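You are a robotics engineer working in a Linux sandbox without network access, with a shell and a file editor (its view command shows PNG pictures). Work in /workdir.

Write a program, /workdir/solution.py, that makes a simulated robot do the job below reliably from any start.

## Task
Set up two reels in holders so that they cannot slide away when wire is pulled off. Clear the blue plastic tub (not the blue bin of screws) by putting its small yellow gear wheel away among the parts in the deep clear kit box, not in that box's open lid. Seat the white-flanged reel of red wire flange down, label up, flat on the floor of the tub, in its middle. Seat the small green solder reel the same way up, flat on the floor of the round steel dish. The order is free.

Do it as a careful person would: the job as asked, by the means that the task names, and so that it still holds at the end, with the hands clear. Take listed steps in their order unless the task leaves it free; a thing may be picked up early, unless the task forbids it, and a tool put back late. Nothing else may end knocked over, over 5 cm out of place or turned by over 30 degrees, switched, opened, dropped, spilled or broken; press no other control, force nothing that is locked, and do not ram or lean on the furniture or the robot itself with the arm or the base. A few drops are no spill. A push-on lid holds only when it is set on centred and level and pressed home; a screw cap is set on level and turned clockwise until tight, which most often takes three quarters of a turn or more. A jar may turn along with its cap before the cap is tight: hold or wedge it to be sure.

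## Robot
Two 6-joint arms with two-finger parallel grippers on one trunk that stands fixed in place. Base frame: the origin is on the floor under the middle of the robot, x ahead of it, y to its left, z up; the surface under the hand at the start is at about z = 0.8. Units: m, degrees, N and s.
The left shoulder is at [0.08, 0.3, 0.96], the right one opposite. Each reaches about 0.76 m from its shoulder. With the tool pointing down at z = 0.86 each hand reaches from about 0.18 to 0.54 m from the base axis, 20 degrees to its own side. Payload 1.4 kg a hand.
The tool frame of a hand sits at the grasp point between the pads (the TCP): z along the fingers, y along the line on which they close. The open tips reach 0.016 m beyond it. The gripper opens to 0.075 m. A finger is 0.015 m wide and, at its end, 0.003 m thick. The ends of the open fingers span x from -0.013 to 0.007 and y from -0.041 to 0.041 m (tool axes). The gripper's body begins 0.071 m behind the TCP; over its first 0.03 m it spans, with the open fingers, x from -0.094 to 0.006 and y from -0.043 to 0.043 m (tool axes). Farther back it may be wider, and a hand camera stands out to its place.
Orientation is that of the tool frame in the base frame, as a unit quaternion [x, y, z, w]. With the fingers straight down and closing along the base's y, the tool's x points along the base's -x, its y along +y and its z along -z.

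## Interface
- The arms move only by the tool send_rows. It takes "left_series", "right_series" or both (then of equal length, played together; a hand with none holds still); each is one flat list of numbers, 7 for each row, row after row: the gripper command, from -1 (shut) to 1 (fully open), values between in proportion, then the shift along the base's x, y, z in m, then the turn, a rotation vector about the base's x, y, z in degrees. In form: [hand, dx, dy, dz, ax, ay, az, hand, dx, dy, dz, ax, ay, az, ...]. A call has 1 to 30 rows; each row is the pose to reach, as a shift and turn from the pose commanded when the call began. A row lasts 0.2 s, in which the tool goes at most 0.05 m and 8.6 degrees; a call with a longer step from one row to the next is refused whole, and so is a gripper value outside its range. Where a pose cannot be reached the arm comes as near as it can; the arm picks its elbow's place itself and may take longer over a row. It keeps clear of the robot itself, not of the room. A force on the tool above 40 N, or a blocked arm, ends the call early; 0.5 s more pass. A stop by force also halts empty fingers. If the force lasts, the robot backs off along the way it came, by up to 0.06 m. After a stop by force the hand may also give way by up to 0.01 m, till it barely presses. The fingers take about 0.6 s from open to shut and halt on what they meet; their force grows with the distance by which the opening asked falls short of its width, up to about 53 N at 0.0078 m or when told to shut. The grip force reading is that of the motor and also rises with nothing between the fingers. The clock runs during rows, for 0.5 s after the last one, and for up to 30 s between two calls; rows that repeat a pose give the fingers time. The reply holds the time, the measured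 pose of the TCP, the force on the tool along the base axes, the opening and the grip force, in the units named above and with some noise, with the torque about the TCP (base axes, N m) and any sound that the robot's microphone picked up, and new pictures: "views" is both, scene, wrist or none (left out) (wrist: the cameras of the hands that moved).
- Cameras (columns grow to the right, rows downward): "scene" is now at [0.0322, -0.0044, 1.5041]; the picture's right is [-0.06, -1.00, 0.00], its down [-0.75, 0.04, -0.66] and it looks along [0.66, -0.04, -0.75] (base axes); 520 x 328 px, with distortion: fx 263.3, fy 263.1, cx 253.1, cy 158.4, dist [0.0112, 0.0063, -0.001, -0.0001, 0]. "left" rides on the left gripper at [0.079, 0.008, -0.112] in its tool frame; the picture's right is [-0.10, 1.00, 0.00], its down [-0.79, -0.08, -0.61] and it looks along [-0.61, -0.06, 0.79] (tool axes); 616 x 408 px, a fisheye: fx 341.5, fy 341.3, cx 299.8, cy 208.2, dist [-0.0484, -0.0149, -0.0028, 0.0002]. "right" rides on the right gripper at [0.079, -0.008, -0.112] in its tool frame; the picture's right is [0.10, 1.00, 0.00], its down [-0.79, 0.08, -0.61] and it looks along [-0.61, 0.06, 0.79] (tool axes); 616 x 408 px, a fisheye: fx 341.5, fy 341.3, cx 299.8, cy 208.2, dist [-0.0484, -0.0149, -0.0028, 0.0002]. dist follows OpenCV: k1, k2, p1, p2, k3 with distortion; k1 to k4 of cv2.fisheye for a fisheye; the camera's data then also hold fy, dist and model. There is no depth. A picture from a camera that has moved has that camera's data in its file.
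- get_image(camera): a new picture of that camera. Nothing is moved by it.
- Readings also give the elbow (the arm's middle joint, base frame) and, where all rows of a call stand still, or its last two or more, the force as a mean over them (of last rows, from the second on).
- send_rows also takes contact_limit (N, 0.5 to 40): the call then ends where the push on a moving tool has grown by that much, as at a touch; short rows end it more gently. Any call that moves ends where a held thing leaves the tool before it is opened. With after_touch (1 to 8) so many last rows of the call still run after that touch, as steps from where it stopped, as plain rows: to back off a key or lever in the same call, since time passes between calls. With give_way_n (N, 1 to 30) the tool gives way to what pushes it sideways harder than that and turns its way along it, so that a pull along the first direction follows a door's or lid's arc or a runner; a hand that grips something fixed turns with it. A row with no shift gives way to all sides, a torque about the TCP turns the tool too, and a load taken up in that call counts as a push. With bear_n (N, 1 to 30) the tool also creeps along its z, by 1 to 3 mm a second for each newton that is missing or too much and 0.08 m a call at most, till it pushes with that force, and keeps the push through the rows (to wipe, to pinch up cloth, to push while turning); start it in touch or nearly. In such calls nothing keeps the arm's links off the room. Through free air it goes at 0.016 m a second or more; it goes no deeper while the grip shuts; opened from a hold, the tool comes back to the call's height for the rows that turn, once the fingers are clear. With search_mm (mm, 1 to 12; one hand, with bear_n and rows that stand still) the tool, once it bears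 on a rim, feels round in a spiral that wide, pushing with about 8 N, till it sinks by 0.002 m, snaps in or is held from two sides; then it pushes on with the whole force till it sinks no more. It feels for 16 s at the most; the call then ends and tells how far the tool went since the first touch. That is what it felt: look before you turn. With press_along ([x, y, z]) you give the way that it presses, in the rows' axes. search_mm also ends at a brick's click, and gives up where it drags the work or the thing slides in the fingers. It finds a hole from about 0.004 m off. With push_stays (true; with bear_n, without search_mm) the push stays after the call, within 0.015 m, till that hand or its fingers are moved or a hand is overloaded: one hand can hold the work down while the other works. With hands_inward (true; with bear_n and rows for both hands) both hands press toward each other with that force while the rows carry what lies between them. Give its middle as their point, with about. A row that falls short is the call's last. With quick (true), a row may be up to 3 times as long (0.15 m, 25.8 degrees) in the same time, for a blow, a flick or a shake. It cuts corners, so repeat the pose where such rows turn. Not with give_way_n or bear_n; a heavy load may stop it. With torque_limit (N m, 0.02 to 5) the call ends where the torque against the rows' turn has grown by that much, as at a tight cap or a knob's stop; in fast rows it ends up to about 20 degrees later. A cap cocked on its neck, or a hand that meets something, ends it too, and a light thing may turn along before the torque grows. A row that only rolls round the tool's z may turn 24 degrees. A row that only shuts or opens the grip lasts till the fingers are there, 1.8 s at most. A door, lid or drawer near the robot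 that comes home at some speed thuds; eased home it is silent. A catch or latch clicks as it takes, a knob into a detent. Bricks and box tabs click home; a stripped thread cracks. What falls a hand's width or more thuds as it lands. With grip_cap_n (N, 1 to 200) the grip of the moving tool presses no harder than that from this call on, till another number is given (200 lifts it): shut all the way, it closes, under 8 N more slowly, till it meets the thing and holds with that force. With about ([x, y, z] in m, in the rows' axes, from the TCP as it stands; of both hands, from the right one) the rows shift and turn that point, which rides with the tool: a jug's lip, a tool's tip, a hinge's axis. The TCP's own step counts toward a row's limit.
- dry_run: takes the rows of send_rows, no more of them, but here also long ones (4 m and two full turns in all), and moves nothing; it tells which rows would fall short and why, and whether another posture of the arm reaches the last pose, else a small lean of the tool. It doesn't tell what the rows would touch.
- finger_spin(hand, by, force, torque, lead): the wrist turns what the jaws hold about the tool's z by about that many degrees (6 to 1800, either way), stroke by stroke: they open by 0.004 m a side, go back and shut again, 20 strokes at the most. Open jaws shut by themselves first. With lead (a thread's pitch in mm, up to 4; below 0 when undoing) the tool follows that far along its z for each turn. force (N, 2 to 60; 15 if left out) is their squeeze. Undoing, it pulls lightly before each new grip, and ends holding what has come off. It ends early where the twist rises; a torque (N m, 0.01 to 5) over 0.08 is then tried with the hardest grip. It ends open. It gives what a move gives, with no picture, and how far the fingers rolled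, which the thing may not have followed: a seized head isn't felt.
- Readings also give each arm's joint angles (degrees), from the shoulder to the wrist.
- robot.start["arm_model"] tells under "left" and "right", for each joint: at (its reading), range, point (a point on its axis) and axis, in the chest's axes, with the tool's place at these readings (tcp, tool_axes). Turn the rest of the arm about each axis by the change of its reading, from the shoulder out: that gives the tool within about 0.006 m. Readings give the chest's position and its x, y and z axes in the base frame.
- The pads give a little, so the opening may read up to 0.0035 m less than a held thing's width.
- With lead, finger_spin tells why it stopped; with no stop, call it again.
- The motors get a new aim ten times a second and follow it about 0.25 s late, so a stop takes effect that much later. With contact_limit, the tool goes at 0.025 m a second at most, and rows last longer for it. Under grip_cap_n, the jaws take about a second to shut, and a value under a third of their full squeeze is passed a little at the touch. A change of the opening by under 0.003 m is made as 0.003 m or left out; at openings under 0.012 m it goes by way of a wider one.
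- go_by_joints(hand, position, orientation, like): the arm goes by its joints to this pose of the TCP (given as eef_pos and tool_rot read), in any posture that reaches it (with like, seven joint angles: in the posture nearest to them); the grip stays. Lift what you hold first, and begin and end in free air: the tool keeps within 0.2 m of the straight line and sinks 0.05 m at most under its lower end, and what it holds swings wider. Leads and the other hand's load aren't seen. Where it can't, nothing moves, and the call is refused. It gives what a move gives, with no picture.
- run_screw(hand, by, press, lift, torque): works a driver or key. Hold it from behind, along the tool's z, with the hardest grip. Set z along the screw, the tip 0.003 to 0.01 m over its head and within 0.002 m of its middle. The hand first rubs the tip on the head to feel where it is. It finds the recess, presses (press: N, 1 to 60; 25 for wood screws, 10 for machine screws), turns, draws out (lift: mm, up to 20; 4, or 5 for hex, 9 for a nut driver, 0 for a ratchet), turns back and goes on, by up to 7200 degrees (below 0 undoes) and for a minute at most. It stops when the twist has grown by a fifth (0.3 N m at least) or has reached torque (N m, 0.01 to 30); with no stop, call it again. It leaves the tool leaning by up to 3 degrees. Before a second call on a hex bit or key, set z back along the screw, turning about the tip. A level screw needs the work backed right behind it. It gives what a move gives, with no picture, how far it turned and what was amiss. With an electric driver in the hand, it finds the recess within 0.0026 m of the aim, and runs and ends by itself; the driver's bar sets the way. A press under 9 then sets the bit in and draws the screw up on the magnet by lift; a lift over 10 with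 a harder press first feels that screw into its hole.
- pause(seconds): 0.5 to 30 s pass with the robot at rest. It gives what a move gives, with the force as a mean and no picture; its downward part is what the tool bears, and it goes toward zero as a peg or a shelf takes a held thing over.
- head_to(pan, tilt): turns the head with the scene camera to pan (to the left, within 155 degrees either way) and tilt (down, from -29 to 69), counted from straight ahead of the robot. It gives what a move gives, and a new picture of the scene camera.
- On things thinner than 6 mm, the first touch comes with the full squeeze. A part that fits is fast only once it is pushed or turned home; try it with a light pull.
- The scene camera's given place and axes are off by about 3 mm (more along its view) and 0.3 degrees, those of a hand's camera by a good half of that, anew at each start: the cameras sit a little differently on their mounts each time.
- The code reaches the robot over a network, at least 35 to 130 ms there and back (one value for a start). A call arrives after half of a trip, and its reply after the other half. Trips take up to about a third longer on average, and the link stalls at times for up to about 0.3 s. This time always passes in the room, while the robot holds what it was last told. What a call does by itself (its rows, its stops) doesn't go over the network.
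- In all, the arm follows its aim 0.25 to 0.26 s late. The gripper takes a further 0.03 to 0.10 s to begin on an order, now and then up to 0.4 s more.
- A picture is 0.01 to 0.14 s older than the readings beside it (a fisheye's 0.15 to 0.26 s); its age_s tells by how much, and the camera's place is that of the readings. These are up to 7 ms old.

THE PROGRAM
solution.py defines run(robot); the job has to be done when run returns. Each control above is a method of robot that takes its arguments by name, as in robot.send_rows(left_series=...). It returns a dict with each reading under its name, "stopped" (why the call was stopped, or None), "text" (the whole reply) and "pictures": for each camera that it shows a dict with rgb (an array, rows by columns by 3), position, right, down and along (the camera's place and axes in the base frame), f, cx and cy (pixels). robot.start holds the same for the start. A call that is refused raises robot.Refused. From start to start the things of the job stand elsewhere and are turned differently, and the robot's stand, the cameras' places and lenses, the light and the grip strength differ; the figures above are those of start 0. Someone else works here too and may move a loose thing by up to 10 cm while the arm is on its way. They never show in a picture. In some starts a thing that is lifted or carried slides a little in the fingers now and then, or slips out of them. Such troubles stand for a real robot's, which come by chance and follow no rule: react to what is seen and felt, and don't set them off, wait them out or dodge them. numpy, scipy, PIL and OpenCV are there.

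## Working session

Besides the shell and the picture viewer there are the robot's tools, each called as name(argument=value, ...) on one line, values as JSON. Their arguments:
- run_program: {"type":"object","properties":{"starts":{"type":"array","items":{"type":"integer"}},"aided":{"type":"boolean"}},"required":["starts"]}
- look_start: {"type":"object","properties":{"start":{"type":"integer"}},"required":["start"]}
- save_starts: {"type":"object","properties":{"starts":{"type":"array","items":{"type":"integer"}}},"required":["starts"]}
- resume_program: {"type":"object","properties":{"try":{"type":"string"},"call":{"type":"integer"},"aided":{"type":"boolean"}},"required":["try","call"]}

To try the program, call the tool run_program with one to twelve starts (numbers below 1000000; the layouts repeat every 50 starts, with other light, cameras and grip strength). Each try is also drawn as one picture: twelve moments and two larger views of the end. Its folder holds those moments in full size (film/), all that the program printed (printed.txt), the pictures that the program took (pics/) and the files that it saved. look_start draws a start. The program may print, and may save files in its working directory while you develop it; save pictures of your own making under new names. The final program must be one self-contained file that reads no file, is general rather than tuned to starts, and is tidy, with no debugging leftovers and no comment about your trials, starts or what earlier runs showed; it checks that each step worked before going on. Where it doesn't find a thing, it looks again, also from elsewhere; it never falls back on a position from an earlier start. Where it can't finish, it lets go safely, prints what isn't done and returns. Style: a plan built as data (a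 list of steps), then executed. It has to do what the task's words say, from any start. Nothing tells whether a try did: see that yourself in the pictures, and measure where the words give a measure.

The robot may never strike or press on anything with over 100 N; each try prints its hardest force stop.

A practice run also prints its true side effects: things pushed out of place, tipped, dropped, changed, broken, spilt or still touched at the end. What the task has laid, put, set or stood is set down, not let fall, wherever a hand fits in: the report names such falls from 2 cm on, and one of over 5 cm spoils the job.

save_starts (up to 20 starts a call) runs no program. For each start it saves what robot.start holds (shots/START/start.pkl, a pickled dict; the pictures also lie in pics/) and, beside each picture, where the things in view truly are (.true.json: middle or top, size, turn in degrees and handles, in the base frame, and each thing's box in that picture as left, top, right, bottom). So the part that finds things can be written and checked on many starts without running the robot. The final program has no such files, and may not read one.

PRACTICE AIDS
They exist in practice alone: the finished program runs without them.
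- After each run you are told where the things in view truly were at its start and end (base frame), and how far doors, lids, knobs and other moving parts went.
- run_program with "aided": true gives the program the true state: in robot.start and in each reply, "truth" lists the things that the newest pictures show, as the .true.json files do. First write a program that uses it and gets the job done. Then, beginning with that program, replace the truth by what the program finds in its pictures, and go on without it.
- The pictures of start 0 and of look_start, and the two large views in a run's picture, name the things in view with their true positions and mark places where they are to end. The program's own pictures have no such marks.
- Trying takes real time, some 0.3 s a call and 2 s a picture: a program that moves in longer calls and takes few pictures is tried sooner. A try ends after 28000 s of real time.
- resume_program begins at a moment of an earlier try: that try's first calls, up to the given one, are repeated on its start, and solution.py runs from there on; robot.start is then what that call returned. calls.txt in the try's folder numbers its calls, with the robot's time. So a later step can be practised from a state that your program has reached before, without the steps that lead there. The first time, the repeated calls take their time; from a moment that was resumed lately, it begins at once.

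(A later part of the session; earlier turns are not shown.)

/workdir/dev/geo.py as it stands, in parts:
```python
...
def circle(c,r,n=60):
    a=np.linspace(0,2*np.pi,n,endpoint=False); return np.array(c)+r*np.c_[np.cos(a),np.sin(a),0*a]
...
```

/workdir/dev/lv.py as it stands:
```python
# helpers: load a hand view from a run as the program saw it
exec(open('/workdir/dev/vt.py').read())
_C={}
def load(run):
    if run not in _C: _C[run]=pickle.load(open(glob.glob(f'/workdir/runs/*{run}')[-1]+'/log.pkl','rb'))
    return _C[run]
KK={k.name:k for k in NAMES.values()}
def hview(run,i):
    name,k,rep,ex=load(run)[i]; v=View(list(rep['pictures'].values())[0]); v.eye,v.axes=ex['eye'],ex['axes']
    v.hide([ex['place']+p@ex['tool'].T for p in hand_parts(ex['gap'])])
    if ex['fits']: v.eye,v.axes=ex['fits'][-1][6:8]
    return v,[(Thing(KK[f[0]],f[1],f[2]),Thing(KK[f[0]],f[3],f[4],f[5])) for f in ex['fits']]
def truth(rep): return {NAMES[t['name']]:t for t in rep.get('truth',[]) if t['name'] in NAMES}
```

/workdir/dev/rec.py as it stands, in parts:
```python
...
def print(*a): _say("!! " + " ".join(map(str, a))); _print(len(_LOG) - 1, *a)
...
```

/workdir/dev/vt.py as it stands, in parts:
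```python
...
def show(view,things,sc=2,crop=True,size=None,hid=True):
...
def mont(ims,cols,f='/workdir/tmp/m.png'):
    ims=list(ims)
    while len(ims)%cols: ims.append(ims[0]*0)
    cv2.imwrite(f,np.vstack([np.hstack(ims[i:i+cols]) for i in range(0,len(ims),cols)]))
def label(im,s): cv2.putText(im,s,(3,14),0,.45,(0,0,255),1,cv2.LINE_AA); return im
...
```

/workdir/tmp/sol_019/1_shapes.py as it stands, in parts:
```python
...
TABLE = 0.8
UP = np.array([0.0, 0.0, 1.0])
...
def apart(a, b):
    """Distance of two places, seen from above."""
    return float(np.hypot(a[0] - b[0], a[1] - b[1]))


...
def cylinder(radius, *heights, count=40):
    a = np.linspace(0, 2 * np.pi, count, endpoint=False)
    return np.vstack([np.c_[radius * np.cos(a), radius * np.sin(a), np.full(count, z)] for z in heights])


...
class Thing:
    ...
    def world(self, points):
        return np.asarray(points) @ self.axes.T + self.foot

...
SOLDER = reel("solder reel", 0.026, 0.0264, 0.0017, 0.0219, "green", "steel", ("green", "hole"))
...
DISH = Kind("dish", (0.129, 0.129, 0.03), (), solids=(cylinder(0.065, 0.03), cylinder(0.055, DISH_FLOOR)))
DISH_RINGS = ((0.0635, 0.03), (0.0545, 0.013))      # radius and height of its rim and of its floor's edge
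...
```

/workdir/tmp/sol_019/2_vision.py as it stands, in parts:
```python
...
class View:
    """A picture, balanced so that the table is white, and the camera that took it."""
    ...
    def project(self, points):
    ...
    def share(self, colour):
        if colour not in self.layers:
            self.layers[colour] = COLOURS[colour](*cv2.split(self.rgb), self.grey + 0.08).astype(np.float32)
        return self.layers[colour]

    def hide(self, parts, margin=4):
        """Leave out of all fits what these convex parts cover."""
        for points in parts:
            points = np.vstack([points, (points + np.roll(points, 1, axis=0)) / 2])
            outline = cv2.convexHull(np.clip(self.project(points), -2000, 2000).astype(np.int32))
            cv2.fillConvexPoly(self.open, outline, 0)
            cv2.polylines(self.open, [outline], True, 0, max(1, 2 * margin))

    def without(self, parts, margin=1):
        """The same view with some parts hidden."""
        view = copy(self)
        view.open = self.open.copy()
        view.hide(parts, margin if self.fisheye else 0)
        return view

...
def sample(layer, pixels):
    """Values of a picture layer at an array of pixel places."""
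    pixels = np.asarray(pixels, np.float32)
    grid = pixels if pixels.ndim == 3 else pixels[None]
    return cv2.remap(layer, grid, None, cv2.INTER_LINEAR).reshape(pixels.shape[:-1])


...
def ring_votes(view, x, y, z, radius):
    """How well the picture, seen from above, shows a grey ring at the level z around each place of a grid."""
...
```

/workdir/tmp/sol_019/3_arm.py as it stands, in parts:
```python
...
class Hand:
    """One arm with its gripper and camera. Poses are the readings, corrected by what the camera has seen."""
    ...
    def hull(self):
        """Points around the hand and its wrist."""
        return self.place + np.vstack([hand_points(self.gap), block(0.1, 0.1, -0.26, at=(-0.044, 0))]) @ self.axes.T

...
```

View /workdir/tmp/m.png

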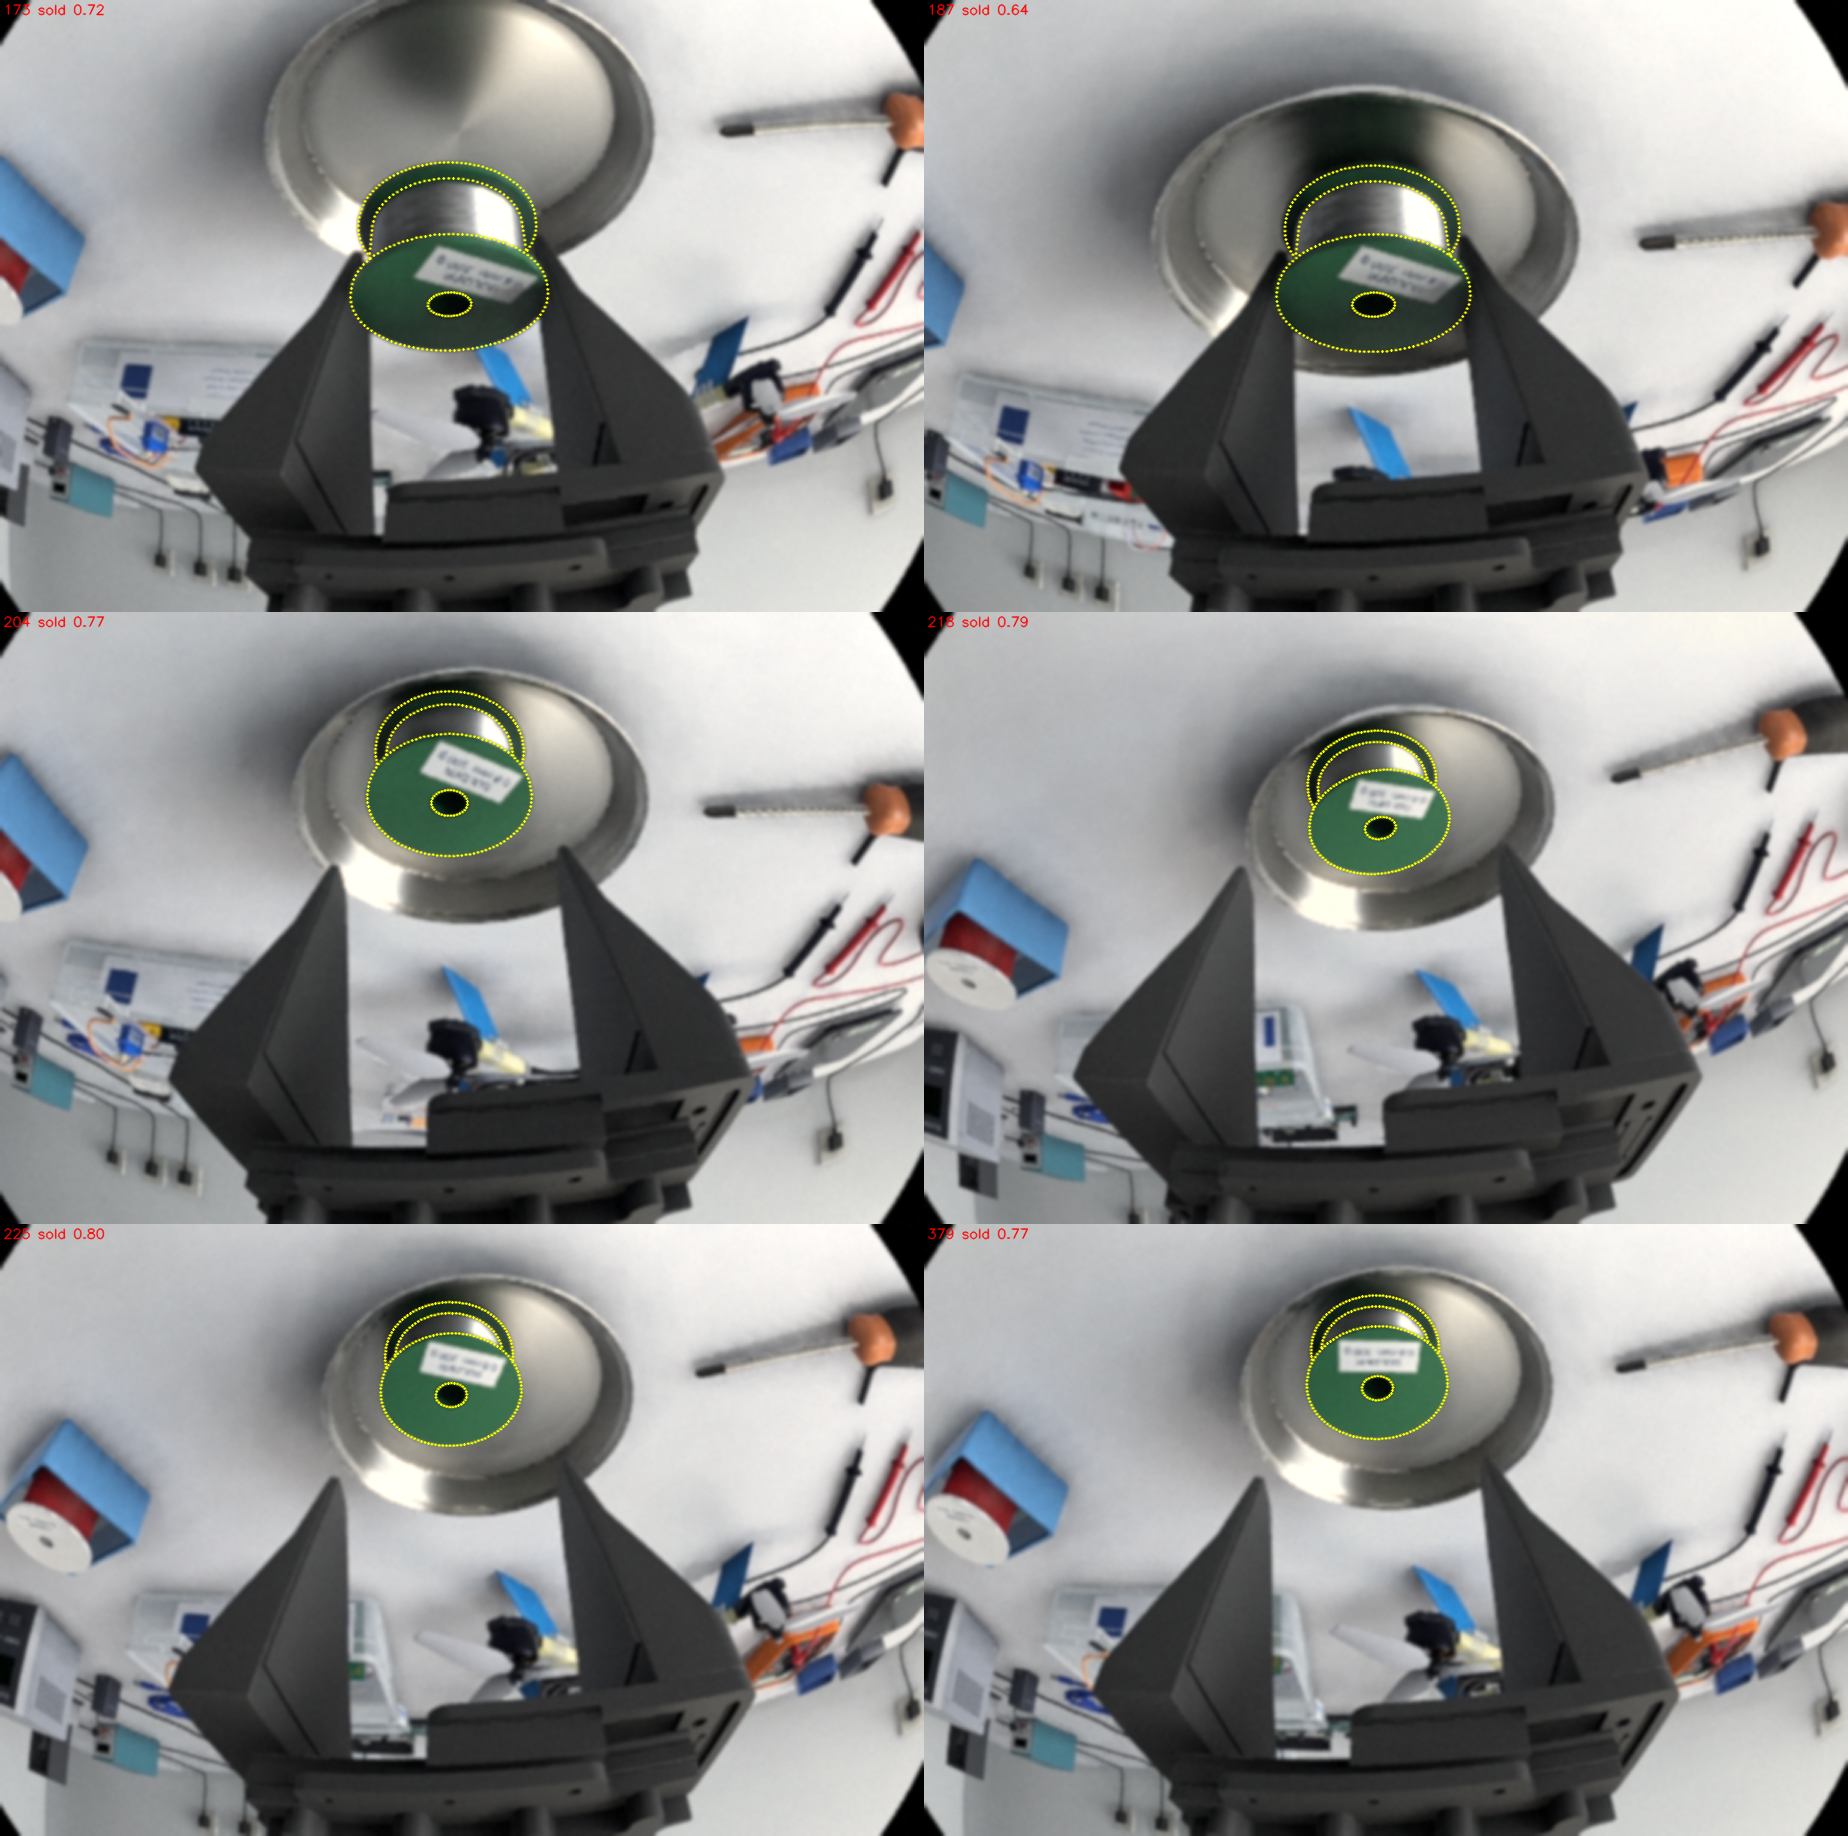

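```bash
cd /workdir; cat > dev/t_dish1.py <<'E'
exec(open('/workdir/dev/lv.py').read())
run=sys.argv[1]; ims=[]
for i in map(int,sys.argv[2:]):
    v,F=hview(run,i); L=load(run)
    s=[b for a,b in F if b.kind is SOLDER]
    if s: v=v.without([max(s,key=lambda t:t.score).world(SOLDER.solids[0])],3)
    T=truth(L[i][2]); around=np.array(T[DISH]['centre']) if DISH in T else np.array([.53,.18,.8])
    offsets=np.arange(-0.12,0.12,0.002); x,y=np.meshgrid(around[0]+offsets,around[1]+offsets)
    im=show(v,[],2); out=[]
    for lev,col in zip(TABLE+np.linspace(-0.016,0.016,9),[None,None,(0,0,255),None,None,None,None,(0,255,0),None]):
        a=[ring_votes(v,x,y,lev+h,r-0.001) for r,h in DISH_RINGS]; m=np.min(a,0); r_,c=np.unravel_index(m.argmax(),m.shape)
        out.append(f'{lev*1000:.0f}:{a[0][r_,c]:.2f}/{a[1][r_,c]:.2f}@{x[r_,c]*1000:.0f}')
        if col:
            for r,h in DISH_RINGS:
                for u in (v.project(cylinder(r-0.001,lev+h,count=90)+[x[r_,c],y[r_,c],0])+.5)*2-.5: cv2.circle(im,(int(u[0]*4),int(u[1]*4)),4,col,-1,cv2.LINE_AA,2)
    print(i,'eye',v.eye*1000,' '.join(out)); ims.append(im[0:560,260:960])
mont(ims,2)
E
python3 dev/t_dish1.py 019_start14 173 187 204 218
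```

```text
173 eye [420.2 208.6 949.9] 784:0.29/0.27@541 788:0.33/0.33@537 792:0.37/0.37@535 796:0.41/0.35@529 800:0.34/0.31@525 804:0.30/0.30@523 808:0.32/0.30@519 812:0.32/0.31@517 816:0.31/0.31@513
187 eye [411.7 203.3 919.9] 784:0.38/0.33@521 788:0.36/0.38@533 792:0.41/0.40@533 796:0.40/0.40@517 800:0.40/0.38@513 804:0.41/0.40@509 808:0.46/0.41@507 812:0.41/0.40@505 816:0.39/0.39@503
204 eye [396.8 198.  952. ] 784:0.35/0.32@523 788:0.35/0.37@537 792:0.42/0.43@533 796:0.46/0.43@529 800:0.42/0.43@517 804:0.49/0.46@513 808:0.47/0.46@509 812:0.47/0.44@507 816:0.43/0.41@503
218 eye [375.9 213.  966.5] 784:0.38/0.34@519 788:0.39/0.36@539 792:0.42/0.42@533 796:0.46/0.42@527 800:0.48/0.42@523 804:0.47/0.44@511 808:0.56/0.46@509 812:0.56/0.48@505 816:0.55/0.48@499
```

View /workdir/tmp/m.png

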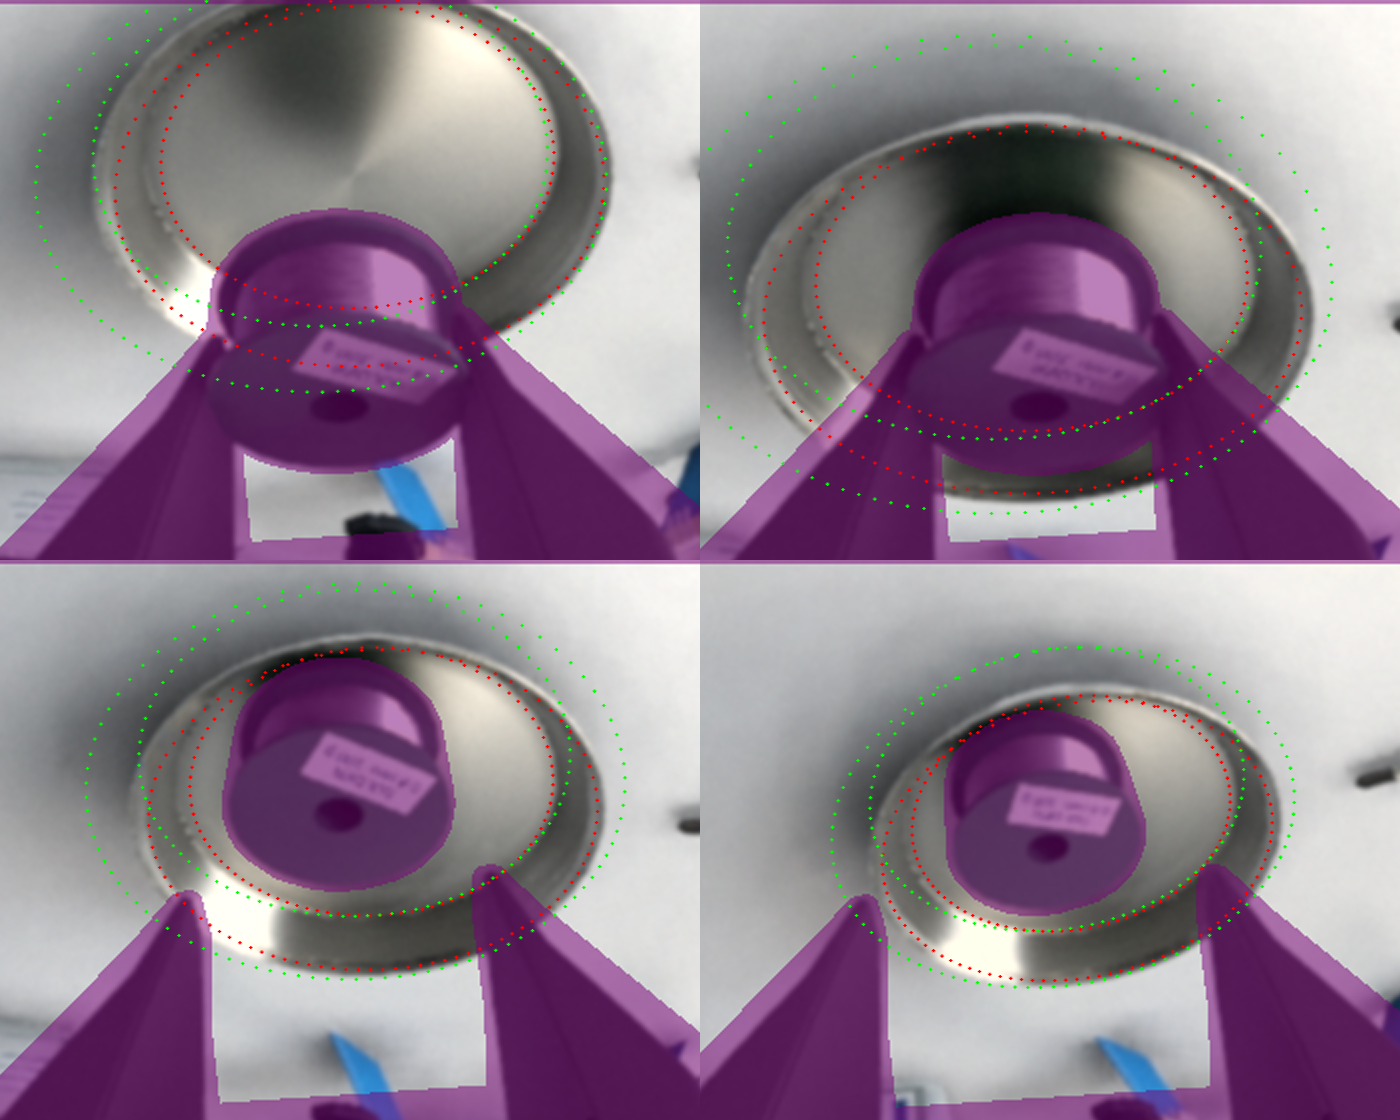

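```bash
cd /workdir; cat > dev/mk_dish.py <<'E'
exec(open('/workdir/dev/lv.py').read())
import re,os
D=[]
for d in sorted(glob.glob('/workdir/runs/0[01]*')):
    if not os.path.exists(d+'/trace.txt') or int(os.path.basename(d)[:3])<8: continue
    run=os.path.basename(d); idx=sorted({int(l.split()[0]) for l in open(d+'/trace.txt') if 'see dish' in l})
    if not idx: continue
    L=load(run); n=0
    for i in idx:
        try: v,F=hview(run,i)
        except Exception as e: continue
        T=truth(L[i][2]); s=[b for a,b in F if b.kind is SOLDER]
        if not s or DISH not in T or SOLDER not in T: continue
        s=max(s,key=lambda t:t.score)
        if s.score<0.5 or s.lean>8: continue
        rt=np.array(T[SOLDER]['centre']); dt=np.array(T[DISH]['centre'][:2]+[T[DISH]['foot_top_z'][0]])
        if apart(rt,dt)>0.07: continue
        due=dt-rt+s.middle
        pic=list(L[i][2]['pictures'].values())[0]; v=v.without([s.world(SOLDER.solids[0])],3)
        D.append(dict(run=run,i=i,pic=pic,eye=v.eye,axes=v.axes,open=v.open.astype(np.uint8),due=due,true=dt)); n+=1
    print(run,n,end='; '); _C.clear()
pickle.dump(D,open('/workdir/tmp/dish.pkl','wb')); print(len(D))
E
python3 dev/mk_dish.py; python3 - <<'E'
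import pickle,glob
L=pickle.load(open(glob.glob('/workdir/runs/019_start14')[0]+'/log.pkl','rb'))
print([t for t in L[204][2]['truth'] if 'dish' in t['name'] or 'solder reel' in t['name']])
E
```

```text
009_start0 5; 009_start9 5; 010_start0 5; 010_start9 5; 011_start1 5; 011_start2 5; 011_start3 6; 011_start9 5; 012_start10 5; 012_start11 5; 012_start12 7; 012_start4 1; 012_start5 6; 012_start6 6; 012_start7 5; 012_start8 5; 017_start5 0; 019_start13 5; 019_start14 44; 019_start15 6; 019_start16 5; 019_start17 5; 019_start4 5; 151
[{'name': 'solder reel', 'centre': [0.507, 0.179, 0.827], 'size': [0.052, 0.052, 0.027], 'yaw': -129.0, 'tilt': 0, 'foot_top_z': [0.814, 0.841]}, {'name': 'dish', 'top': [0.531, 0.182, 0.814], 'size': [0.082, 0.082], 'yaw': -117.0}, {'name': 'steel parts dish', 'centre': [0.531, 0.182, 0.815], 'size': [0.13, 0.127, 0.03], 'yaw': -117.0, 'tilt': 0, 'foot_top_z': [0.8, 0.83]}]
```

```bash
cd /workdir; cat > dev/t_dish2.py <<'E'
exec(open('/workdir/dev/lv.py').read())
D=pickle.load(open('/workdir/tmp/dish.pkl','rb'))
def dv(d):
    v=View(d['pic']); v.eye,v.axes,v.open=d['eye'],d['axes'],d['open'].astype(np.float32); return v
if __name__=='__main__' and len(sys.argv)>1 and sys.argv[1]=='show':
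    ims=[]
    for d in D[3::13]:
        v=dv(d); im=show(v,[],2,hid=False)
        for (r,h),col in zip(((0.065,0.03),(0.0545,0.014)),((0,0,255),(0,255,0))):
            for u in (v.project(cylinder(r,h,count=60)+d['due'])+.5)*2-.5: cv2.circle(im,(int(u[0]*4),int(u[1]*4)),4,col,-1,cv2.LINE_AA,2)
        c=v.project(d['due']+UP*.02)[0]*2
        ims.append(label(cv2.getRectSubPix(im,(640,440),(float(c[0]),float(c[1]))),f"{d['run']} {d['i']} {(d['due']-d['true'])*1000}"))
    mont(ims,3)
E
python3 dev/t_dish2.py show
```

```text
(no output)
```

View /workdir/tmp/m.png

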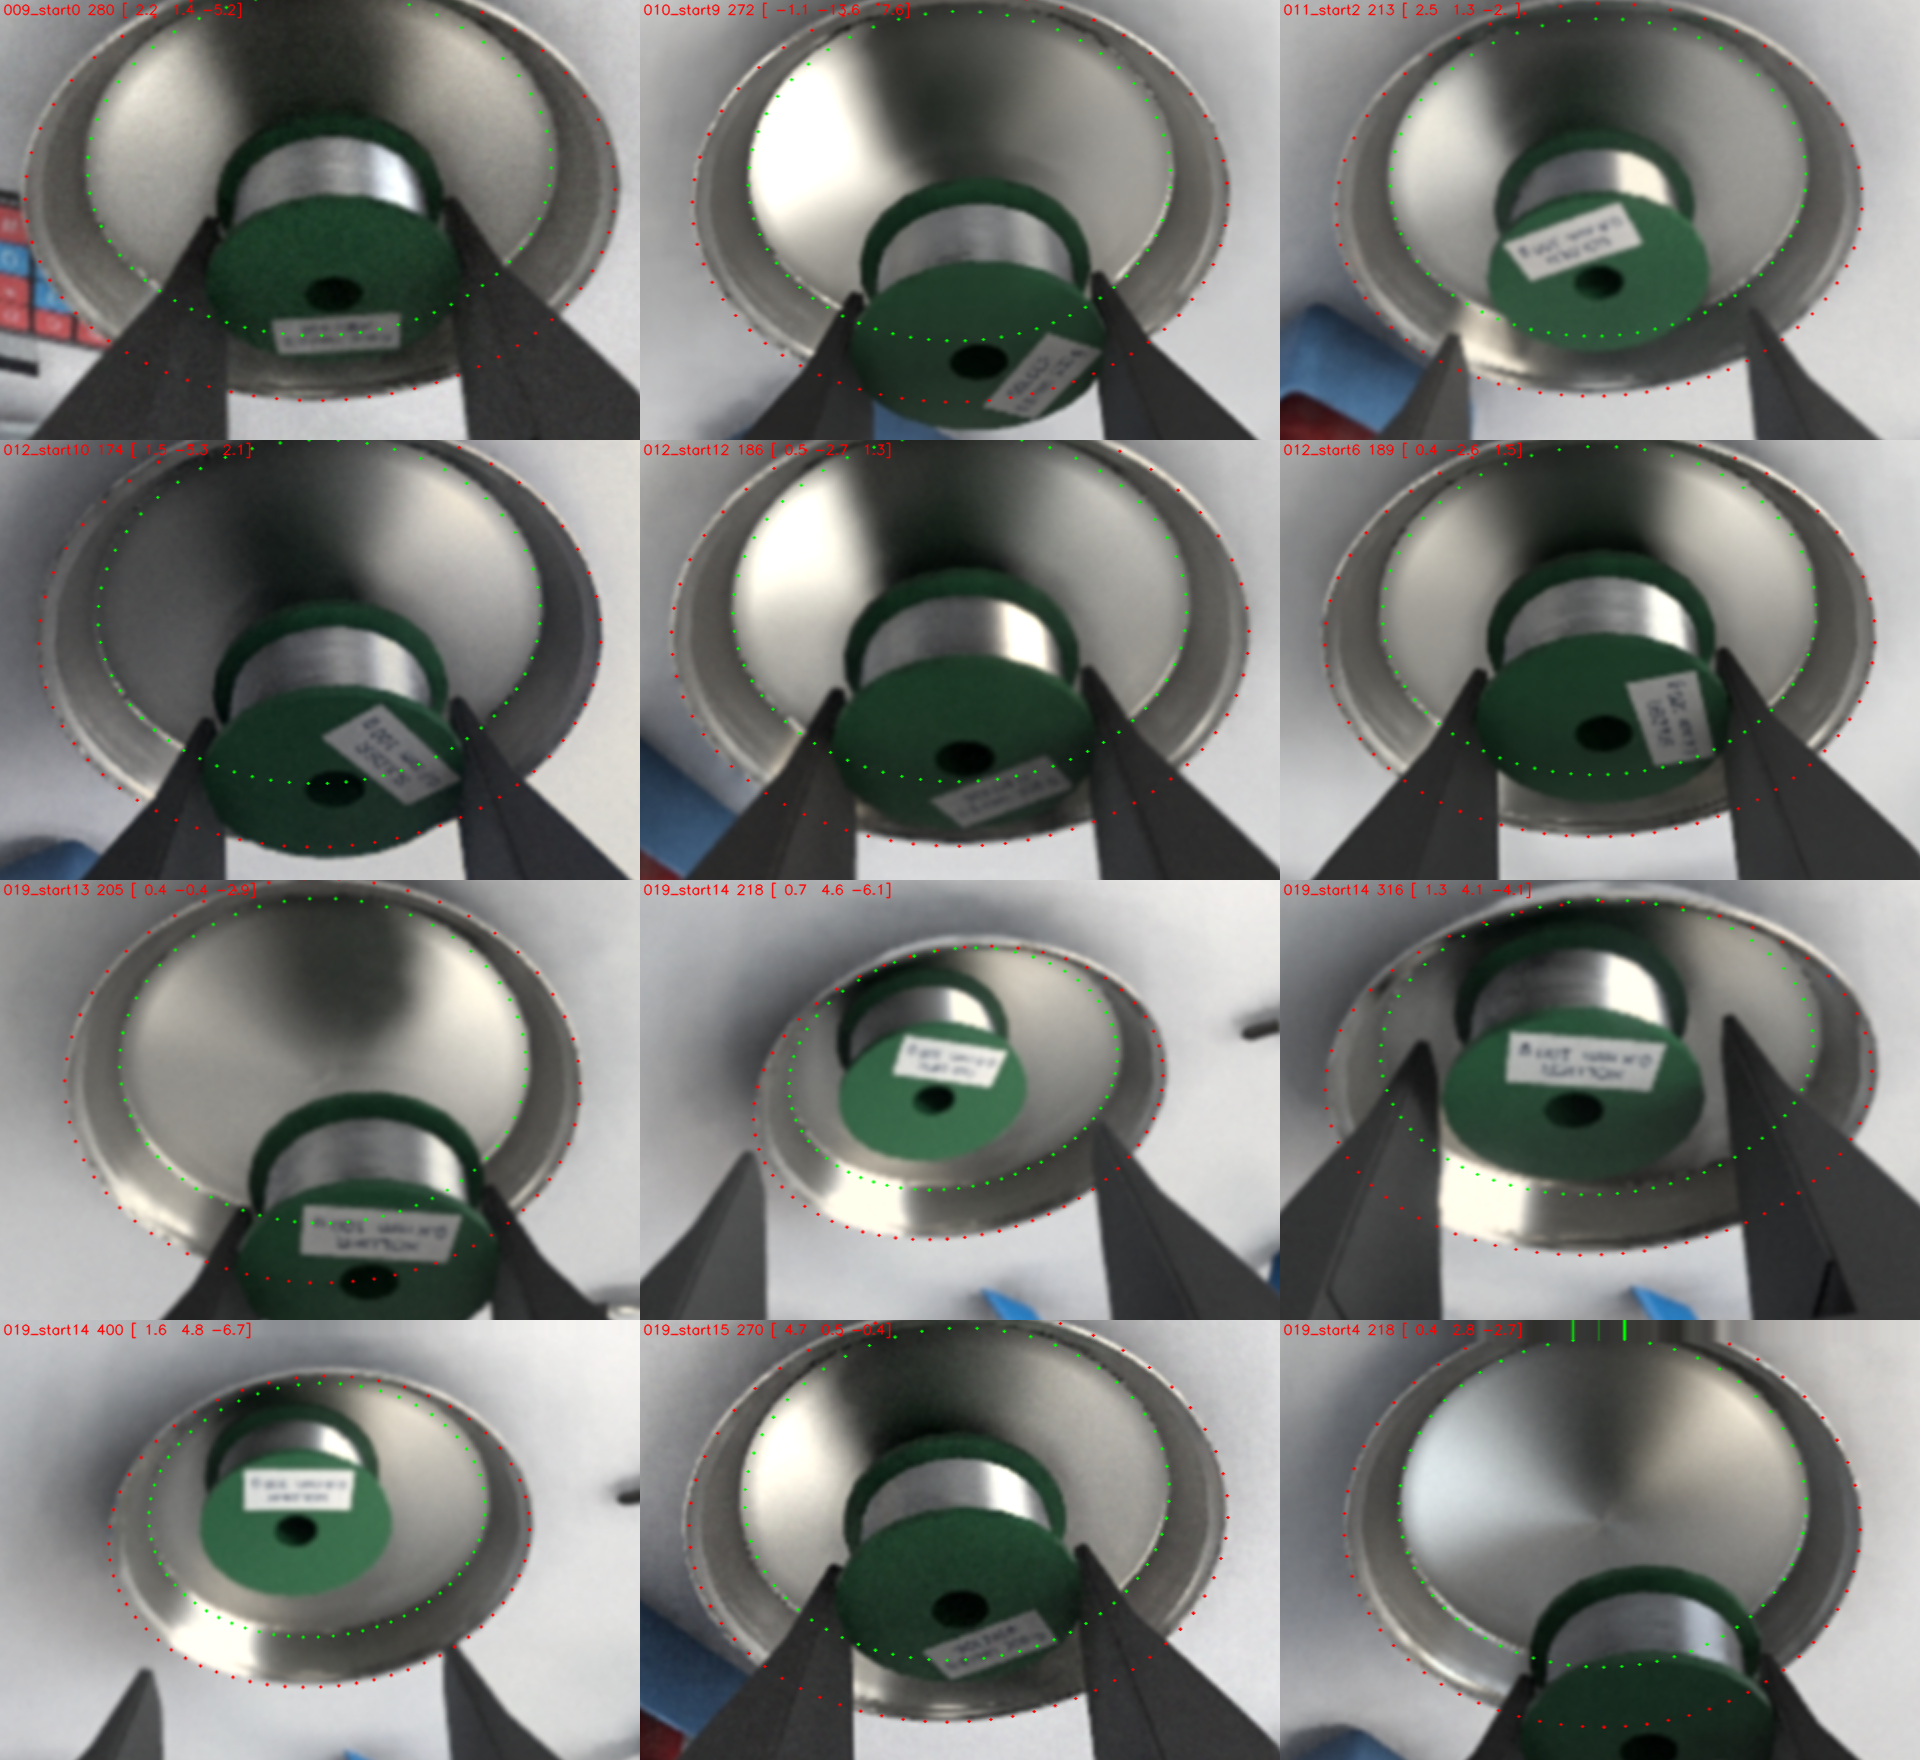

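```bash
cd /workdir; cat > dev/t_dish3.py <<'E'
exec(open('/workdir/dev/t_dish2.py').read())
def votes2(view,x,y,z,radius,hp,sat,sig,blur):
    pixels = view.project(np.stack([x, y, np.full(x.shape, z)], axis=-1)).reshape(*x.shape, 2)
    g = sample(view.grey, pixels)
    if LOG: g=np.log(g+0.15)
    grey = (cv2.GaussianBlur(g, (0, 0), blur) if blur else g) - (cv2.GaussianBlur(g,(0,0),hp) if hp else 0)
    usable = sample(view.open * (1 - view.share("navy")), pixels)
    slope = cv2.Sobel(grey, -1, 1, 0) + 1j * cv2.Sobel(grey, -1, 0, 1)
    ways = cv2.erode(usable, np.ones((5, 5))) * slope ** 2 / (abs(slope) ** 2 + sat ** 2)
    near = np.arange(-40, 41) * (x[0, 1] - x[0, 0])
    place = near[None] + 1j * near[:, None] + 1e-9
    ring = np.exp(-0.5 * ((abs(place) - radius) / sig) ** 2)
    ring = ring / ring.sum() * (place / abs(place)) ** 2
    return sum(cv2.filter2D(part(ways).astype(np.float32), -1, part(ring), borderType=cv2.BORDER_CONSTANT) for part in (np.real, np.imag))
def fd(view,around,rings,comb,**k):
    offsets=np.arange(-0.12,0.12,0.002); x,y=np.meshgrid(around[0]+offsets,around[1]+offsets); levels=TABLE+np.linspace(-0.014,0.014,11)
    V=np.array([comb([votes2(view,x,y,l+h,r,**k) for r,h in rings],axis=0) for l in levels])
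    k,r,c=np.unravel_index(V.argmax(),V.shape); p=np.array([x[r,c],y[r,c],levels[k]])
    return p,V,x,y
VS=[(dv(d),d) for i,d in enumerate(D) if d['run']!='019_start14' and i%2==0 or d['run']=='019_start14' and i%3==0]
def ev(name,rings,comb=np.min,**k):
    E=[];S=[];M=[]
    for v,d in VS:
        p,V,x,y=fd(v,d['true'],rings,comb,**k); E.append(p-d['due']); S.append(V.max())
        far=np.hypot(x-d['due'][0],y-d['due'][1])>0.011; M.append(V[:,far].max()/V[:,~far].max())
    E=np.array(E)*1000; h=np.hypot(E[:,0],E[:,1])
    print(f"{name:34s} mean {E.mean(0)} sd {E.std(0)} xy max {h.max():.0f} n>8: {(h>8).sum()} score min {min(S):.2f} med {np.median(S):.2f} rival med {np.median(M):.2f} max {max(M):.2f}",flush=True)
LOG=False
if __name__=='__main__' and len(sys.argv)==1:
    R0=((0.0625,0.03),(0.0535,0.013)); R1=((0.0635,0.03),(0.0545,0.014))
    print(len(VS))
    ev('old',R0,hp=0,sat=.15,sig=.002,blur=.8)
    ev('R1',R1,hp=0,sat=.15,sig=.002,blur=.8)
    ev('hp2',R1,hp=2,sat=.15,sig=.002,blur=.6)
    ev('hp1.2 sat.08',R1,hp=1.2,sat=.08,sig=.0015,blur=0)
    ev('hp1.2 sat.15 mean',R1,np.mean,hp=1.2,sat=.15,sig=.0015,blur=0)
    ev('hp1.2 rim only',R1[:1],hp=1.2,sat=.1,sig=.0015,blur=0)
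E
python3 dev/t_dish3.py
```

```text
69
old                                mean [-6.4  1.7  3.1] sd [9.1 1.3 6.8] xy max 29 n>8: 13 score min 0.37 med 0.47 rival med 0.85 max 1.23
R1                                 mean [-4.6  0.8  0.3] sd [9.4 1.8 7.1] xy max 28 n>8: 14 score min 0.38 med 0.47 rival med 0.83 max 1.24
hp2                                mean [-0.5  1.1 -0.7] sd [2.8 1.1 2.3] xy max 8 n>8: 1 score min 0.33 med 0.41 rival med 0.77 max 0.95
hp1.2 sat.08                       mean [-1.1  1.1  0.1] sd [3.4 1.  3.2] xy max 9 n>8: 1 score min 0.38 med 0.46 rival med 0.79 max 0.97
hp1.2 sat.15 mean                  mean [-1.2  1.1  0.5] sd [2.4 0.9 2.1] xy max 9 n>8: 1 score min 0.34 med 0.42 rival med 0.76 max 0.95
hp1.2 rim only                     mean [ 1.5  1.9 -2.1] sd [4.4 1.2 6. ] xy max 12 n>8: 7 score min 0.39 med 0.49 rival med 0.85 max 1.01
```

```bash
cd /workdir; cat > dev/t_dish4.py <<'E'
import sys; sys.argv.append('x')
exec(open('/workdir/dev/t_dish3.py').read())
R1=((0.0635,0.03),(0.0545,0.014)); R2=((0.064,0.03),(0.0545,0.014)); R3=((0.0645,0.029),(0.0545,0.014)); R4=((0.063,0.03),(0.054,0.014))
ev('R2 hp1.2 sat.15 mean',R2,np.mean,hp=1.2,sat=.15,sig=.0015,blur=0)
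ev('R3 hp1.2 sat.15 mean',R3,np.mean,hp=1.2,sat=.15,sig=.0015,blur=0)
ev('R4 hp1.2 sat.15 mean',R4,np.mean,hp=1.2,sat=.15,sig=.0015,blur=0)
ev('R1 hp1.2 sat.25 mean',R1,np.mean,hp=1.2,sat=.25,sig=.0015,blur=0)
ev('R1 hp0.8 sat.12 mean',R1,np.mean,hp=.8,sat=.12,sig=.0012,blur=0)
ev('R1 hp1.5 sat.25 mean',R1,np.mean,hp=1.5,sat=.25,sig=.0012,blur=0)
ev('R1 hp1.2 sat.15 min',R1,np.min,hp=1.2,sat=.15,sig=.0015,blur=0)
LOG=True
ev('log R1 hp1.2 sat.25 mean',R1,np.mean,hp=1.2,sat=.25,sig=.0015,blur=0)
E
python3 dev/t_dish4.py; cat dev/t_scene.py
```

```text
R2 hp1.2 sat.15 mean               mean [-1.   1.   0.1] sd [2.3 0.9 2. ] xy max 7 n>8: 0 score min 0.34 med 0.42 rival med 0.76 max 0.91
R3 hp1.2 sat.15 mean               mean [-0.6  0.9  0.2] sd [2.1 0.9 2. ] xy max 6 n>8: 0 score min 0.34 med 0.42 rival med 0.77 max 0.91
R4 hp1.2 sat.15 mean               mean [-2.3  1.5  1.6] sd [2.5 0.9 2.2] xy max 10 n>8: 2 score min 0.35 med 0.42 rival med 0.78 max 0.98
R1 hp1.2 sat.25 mean               mean [-1.4  1.1  0.5] sd [2.2 0.9 1.9] xy max 9 n>8: 1 score min 0.27 med 0.35 rival med 0.72 max 0.94
R1 hp0.8 sat.12 mean               mean [-1.4  1.1  0.4] sd [2.4 0.9 2.1] xy max 9 n>8: 1 score min 0.31 med 0.40 rival med 0.74 max 0.95
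R1 hp1.5 sat.25 mean               mean [-1.2  0.9  0.5] sd [2.2 0.9 2. ] xy max 9 n>8: 1 score min 0.31 med 0.40 rival med 0.72 max 0.93
R1 hp1.2 sat.15 min                mean [-1.4  1.1  0.1] sd [3.  1.  2.7] xy max 9 n>8: 1 score min 0.32 med 0.41 rival med 0.73 max 0.98
log R1 hp1.2 sat.25 mean           mean [-1.7  1.3  0.8] sd [2.3 0.9 2. ] xy max 10 n>8: 2 score min 0.33 med 0.41 rival med 0.74 max 0.95
exec(open('/workdir/dev/vt.py').read())
R={k:[] for k in NAMES.values()}; t0=time.time()
for s in range(40):
    d=pickle.load(open(f'/workdir/shots/{s}/start.pkl','rb'))
    T={t['name']:t for c in('scene','left','right') for t in json.load(open(f'/workdir/shots/{s}/pics/000_{c}.true.json'))['things']}
    class Rb: start=d
    hs=[Hand(Rb,x) for x in('left','right')]
    v=View(d['pictures']['scene']); v.hide([h.hull() for h in hs],2)
    b=Bench(); b.scan(v,{})
    for n,k in NAMES.items():
        if n not in T: continue
        th=true_thing(T[n]); f=b.things.get(k)
        if f is None: R[k].append((s,None)); continue
        dy=(turn_between(th.axes,f.axes)[2]+k.period/2)%k.period-k.period/2 if k.period else 0
        R[k].append((s,[*(f.foot-th.foot)[:2]*1000,dy,f.score*100]))
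for k,r in R.items():
    E=np.array([e for s,e in r if e]); print(k.name,len(E),'mean',E.mean(0),'sd',E.std(0),'max',abs(E).max(0),'score pct',np.percentile(E[:,3],[0,10,50]))
    print('   missing',[s for s,e in r if not e],'far',[(s,np.round(e).tolist()) for s,e in r if e and (np.hypot(*e[:2])>22 or abs(e[2])>8)])
print((time.time()-t0)/40)
```

```bash
cd /workdir; cat > dev/t_dish5.py <<'E'
import sys; sys.argv.append('x')
exec(open('/workdir/dev/t_dish3.py').read())
R3=((0.0645,0.029),(0.0545,0.014))
ev('R3 hp1.5 sat.15 sig2',R3,np.mean,hp=1.5,sat=.15,sig=.002,blur=0)
ev('R3 hp1.5 sat.15 sig1.5',R3,np.mean,hp=1.5,sat=.15,sig=.0015,blur=0)
ev('R3 hp1 sat.15 sig1.5',R3,np.mean,hp=1,sat=.15,sig=.0015,blur=0)
H=[]
for s in range(40):
    d=pickle.load(open(f'/workdir/shots/{s}/start.pkl','rb'))
    T={t['name']:t for c in('scene','left','right') for t in json.load(open(f'/workdir/shots/{s}/pics/000_{c}.true.json'))['things']}
    class Rb: start=d
    hs=[Hand(Rb,x) for x in('left','right')]
    v=View(d['pictures']['scene']); v.hide([h.hull() for h in hs],2); H.append((v,np.array(T['steel parts dish']['centre'])))
offsets=np.arange(-0.5,0.5,0.002); x,y=np.meshgrid(0.5+offsets[100:-100],offsets)
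for r,h,k in ((.0625,.03,dict(hp=0,sat=.15,sig=.002,blur=.8)),(.0645,.029,dict(hp=0,sat=.15,sig=.002,blur=.8)),(.0645,.029,dict(hp=1.5,sat=.15,sig=.0015,blur=0)),(.0645,.029,dict(hp=3,sat=.15,sig=.0015,blur=0)),(.0645,.029,dict(hp=1.5,sat=.08,sig=.0015,blur=0)),(.0645,.029,dict(hp=5,sat=.15,sig=.0015,blur=0))):
    S=[];Rv=[];E=[]
    for v,t in H:
        V=votes2(v,x,y,TABLE+h,r,**k); far=np.hypot(x-t[0],y-t[1])>.025
        S.append(V[~far].max()); Rv.append(V[far].max()); j=np.where(far,-9,V).argmax(); E.append([x.flat[j]-t[0],y.flat[j]-t[1]])
    E=np.array(E)*1000; print(r,k,'true',np.round(np.percentile(S,[0,5,10,50])*100),'rival',np.round(np.percentile(Rv,[50,90,95,100])*100),'ratio max',max(np.divide(Rv,S)).round(2),E.mean(0),E.std(0))
E
python3 dev/t_dish5.py
```

```text
R3 hp1.5 sat.15 sig2               mean [-0.5  1.1 -0.1] sd [2.1 1.  2.2] xy max 6 n>8: 0 score min 0.35 med 0.42 rival med 0.79 max 0.93
R3 hp1.5 sat.15 sig1.5             mean [-0.3  0.8 -0.1] sd [2.2 0.9 2.2] xy max 6 n>8: 0 score min 0.37 med 0.44 rival med 0.78 max 0.93
R3 hp1 sat.15 sig1.5               mean [-1.   1.   0.4] sd [2.1 1.  2. ] xy max 6 n>8: 0 score min 0.32 med 0.39 rival med 0.75 max 0.90Traceback (most recent call last):
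  File "/workdir/dev/t_dish5.py", line 13, in <module>
    v=View(d['pictures']['scene']); v.hide([h.hull() for h in hs],2); H.append((v,np.array(T['steel parts dish']['centre'])))
                                                                                           ~^^^^^^^^^^^^^^^^^^^^
KeyError: 'steel parts dish'
```

```bash
cd /workdir; sed -i "s/; H.append((v,np.array(T\['steel parts dish'\]\['centre'\])))/; 'steel parts dish' in T and H.append((v,np.array(T['steel parts dish']['centre'])))/; /^ev(/d" dev/t_dish5.py; python3 dev/t_dish5.py
```

```text
0.0625 {'hp': 0, 'sat': 0.15, 'sig': 0.002, 'blur': 0.8} true [45. 61. 66. 78.] rival [61. 68. 69. 74.] ratio max 1.14 [0.9 3.4] [4.  3.2]
0.0645 {'hp': 0, 'sat': 0.15, 'sig': 0.002, 'blur': 0.8} true [44. 58. 64. 75.] rival [65. 73. 74. 76.] ratio max 1.19 [0.6 0.8] [8.1 5.5]
0.0645 {'hp': 1.5, 'sat': 0.15, 'sig': 0.0015, 'blur': 0} true [26. 28. 32. 40.] rival [23. 28. 30. 32.] ratio max 0.78 [2.8 1.3] [4.  3.4]
0.0645 {'hp': 3, 'sat': 0.15, 'sig': 0.0015, 'blur': 0} true [36. 45. 49. 59.] rival [36. 45. 50. 56.] ratio max 0.85 [2.5 1.2] [4.  3.6]
0.0645 {'hp': 1.5, 'sat': 0.08, 'sig': 0.0015, 'blur': 0} true [33. 37. 42. 50.] rival [31. 38. 39. 45.] ratio max 0.93 [3.9 2.4] [4.5 4.2]
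0.0645 {'hp': 5, 'sat': 0.15, 'sig': 0.0015, 'blur': 0} true [42. 53. 57. 68.] rival [48. 58. 64. 67.] ratio max 0.91 [2.4 1.1] [4.3 3.7]
```

```bash
cd /workdir; cat > dev/t_dish6.py <<'E'
import sys,os; sys.argv.append('x')
exec(open('/workdir/dev/t_dish3.py').read())
H=[]
for s in range(40):
    d=pickle.load(open(f'/workdir/shots/{s}/start.pkl','rb'))
    T={t['name']:t for c in('scene','left','right') for t in json.load(open(f'/workdir/shots/{s}/pics/000_{c}.true.json'))['things']}
    class Rb: start=d
    hs=[Hand(Rb,x) for x in('left','right')]
    v=View(d['pictures']['scene']); v.hide([h.hull() for h in hs],2); H.append((f's{s}',v,np.array(T['steel parts dish']['centre']) if 'steel parts dish' in T else None))
for d in sorted(glob.glob('/workdir/runs/01[129]*')):
    run=os.path.basename(d); L=load(run); hs=[i for i,l in enumerate(L) if l[0]=='head_to']
    for i in (hs[0],hs[-1]):
        T=truth(L[i][2]); H.append((f'{run} {i}',View(L[i][2]['pictures']['scene']),np.array(T[DISH]['centre']) if DISH in T else None))
    _C.clear()
pickle.dump(H,open('/workdir/tmp/heads.pkl','wb'))
offsets=np.arange(-0.715,0.715,0.002); x,y=np.meshgrid(0.3+offsets,offsets)
for r,h,k in ((.0645,.029,dict(hp=1.5,sat=.15,sig=.0015,blur=0)),):
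    O=[]
    for n,v,t in H:
        V=votes2(v,x,y,TABLE+h,r,**k); far=np.hypot(x-t[0],y-t[1])>.025 if t is not None else x>-9
        j=np.where(far,V,-9).argmax(); far2=far&(np.hypot(x-x.flat[j],y-y.flat[j])>.025)
        tr=V[~far].max() if t is not None else 0
        O.append((V[far].max()/max(tr,1e-3),n,tr,V[far].max(),V[far2].max(),x.flat[j],y.flat[j]))
    for o in sorted(O)[::-1][:12]: print(o[1],np.round(np.array([o[0],*o[2:]])*100))
    A=np.array([[o[0],*o[2:5]] for o in O]); print(np.percentile(A*100,[0,5,50,95],axis=0)); print('second/first without the dish',np.percentile(A[:,3]/A[:,2]*100,[0,5,10,25,50]))
E
python3 dev/t_dish6.py
```

```text
019_start14 5 [51347.     0.    51.    23.    53.    18.]
s36 [44408.     0.    44.    30.    31.     5.]
012_start7 6 [43014.     0.    43.    25.    42.     7.]
012_start12 5 [42916.     0.    43.    26.    45.     8.]
019_start17 5 [42365.     0.    42.    25.    48.     9.]
019_start15 5 [37906.     0.    38.    26.    49.     8.]
019_start16 5 [37346.     0.    37.    23.    60.    15.]
011_start1 5 [33807.     0.    34.    26.    44.     7.]
019_start16 202 [32813.     0.    33.    22.    60.    15.]
011_start2 5 [32759.     0.    33.    23.    51.     8.]
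011_start3 5 [32441.     0.    32.    23.    51.    11.]
019_start15 286 [31935.     0.    32.    25.    49.     8.]
[[   46.4     0.     18.6    17.6]
 [   49.8     0.     21.2    20. ]
 [   66.8    37.5    26.2    23.4]
 [42502.7    49.8    42.5    26.2]]
second/first without the dish [45.1 62.  68.2 82.3 91.5]
```

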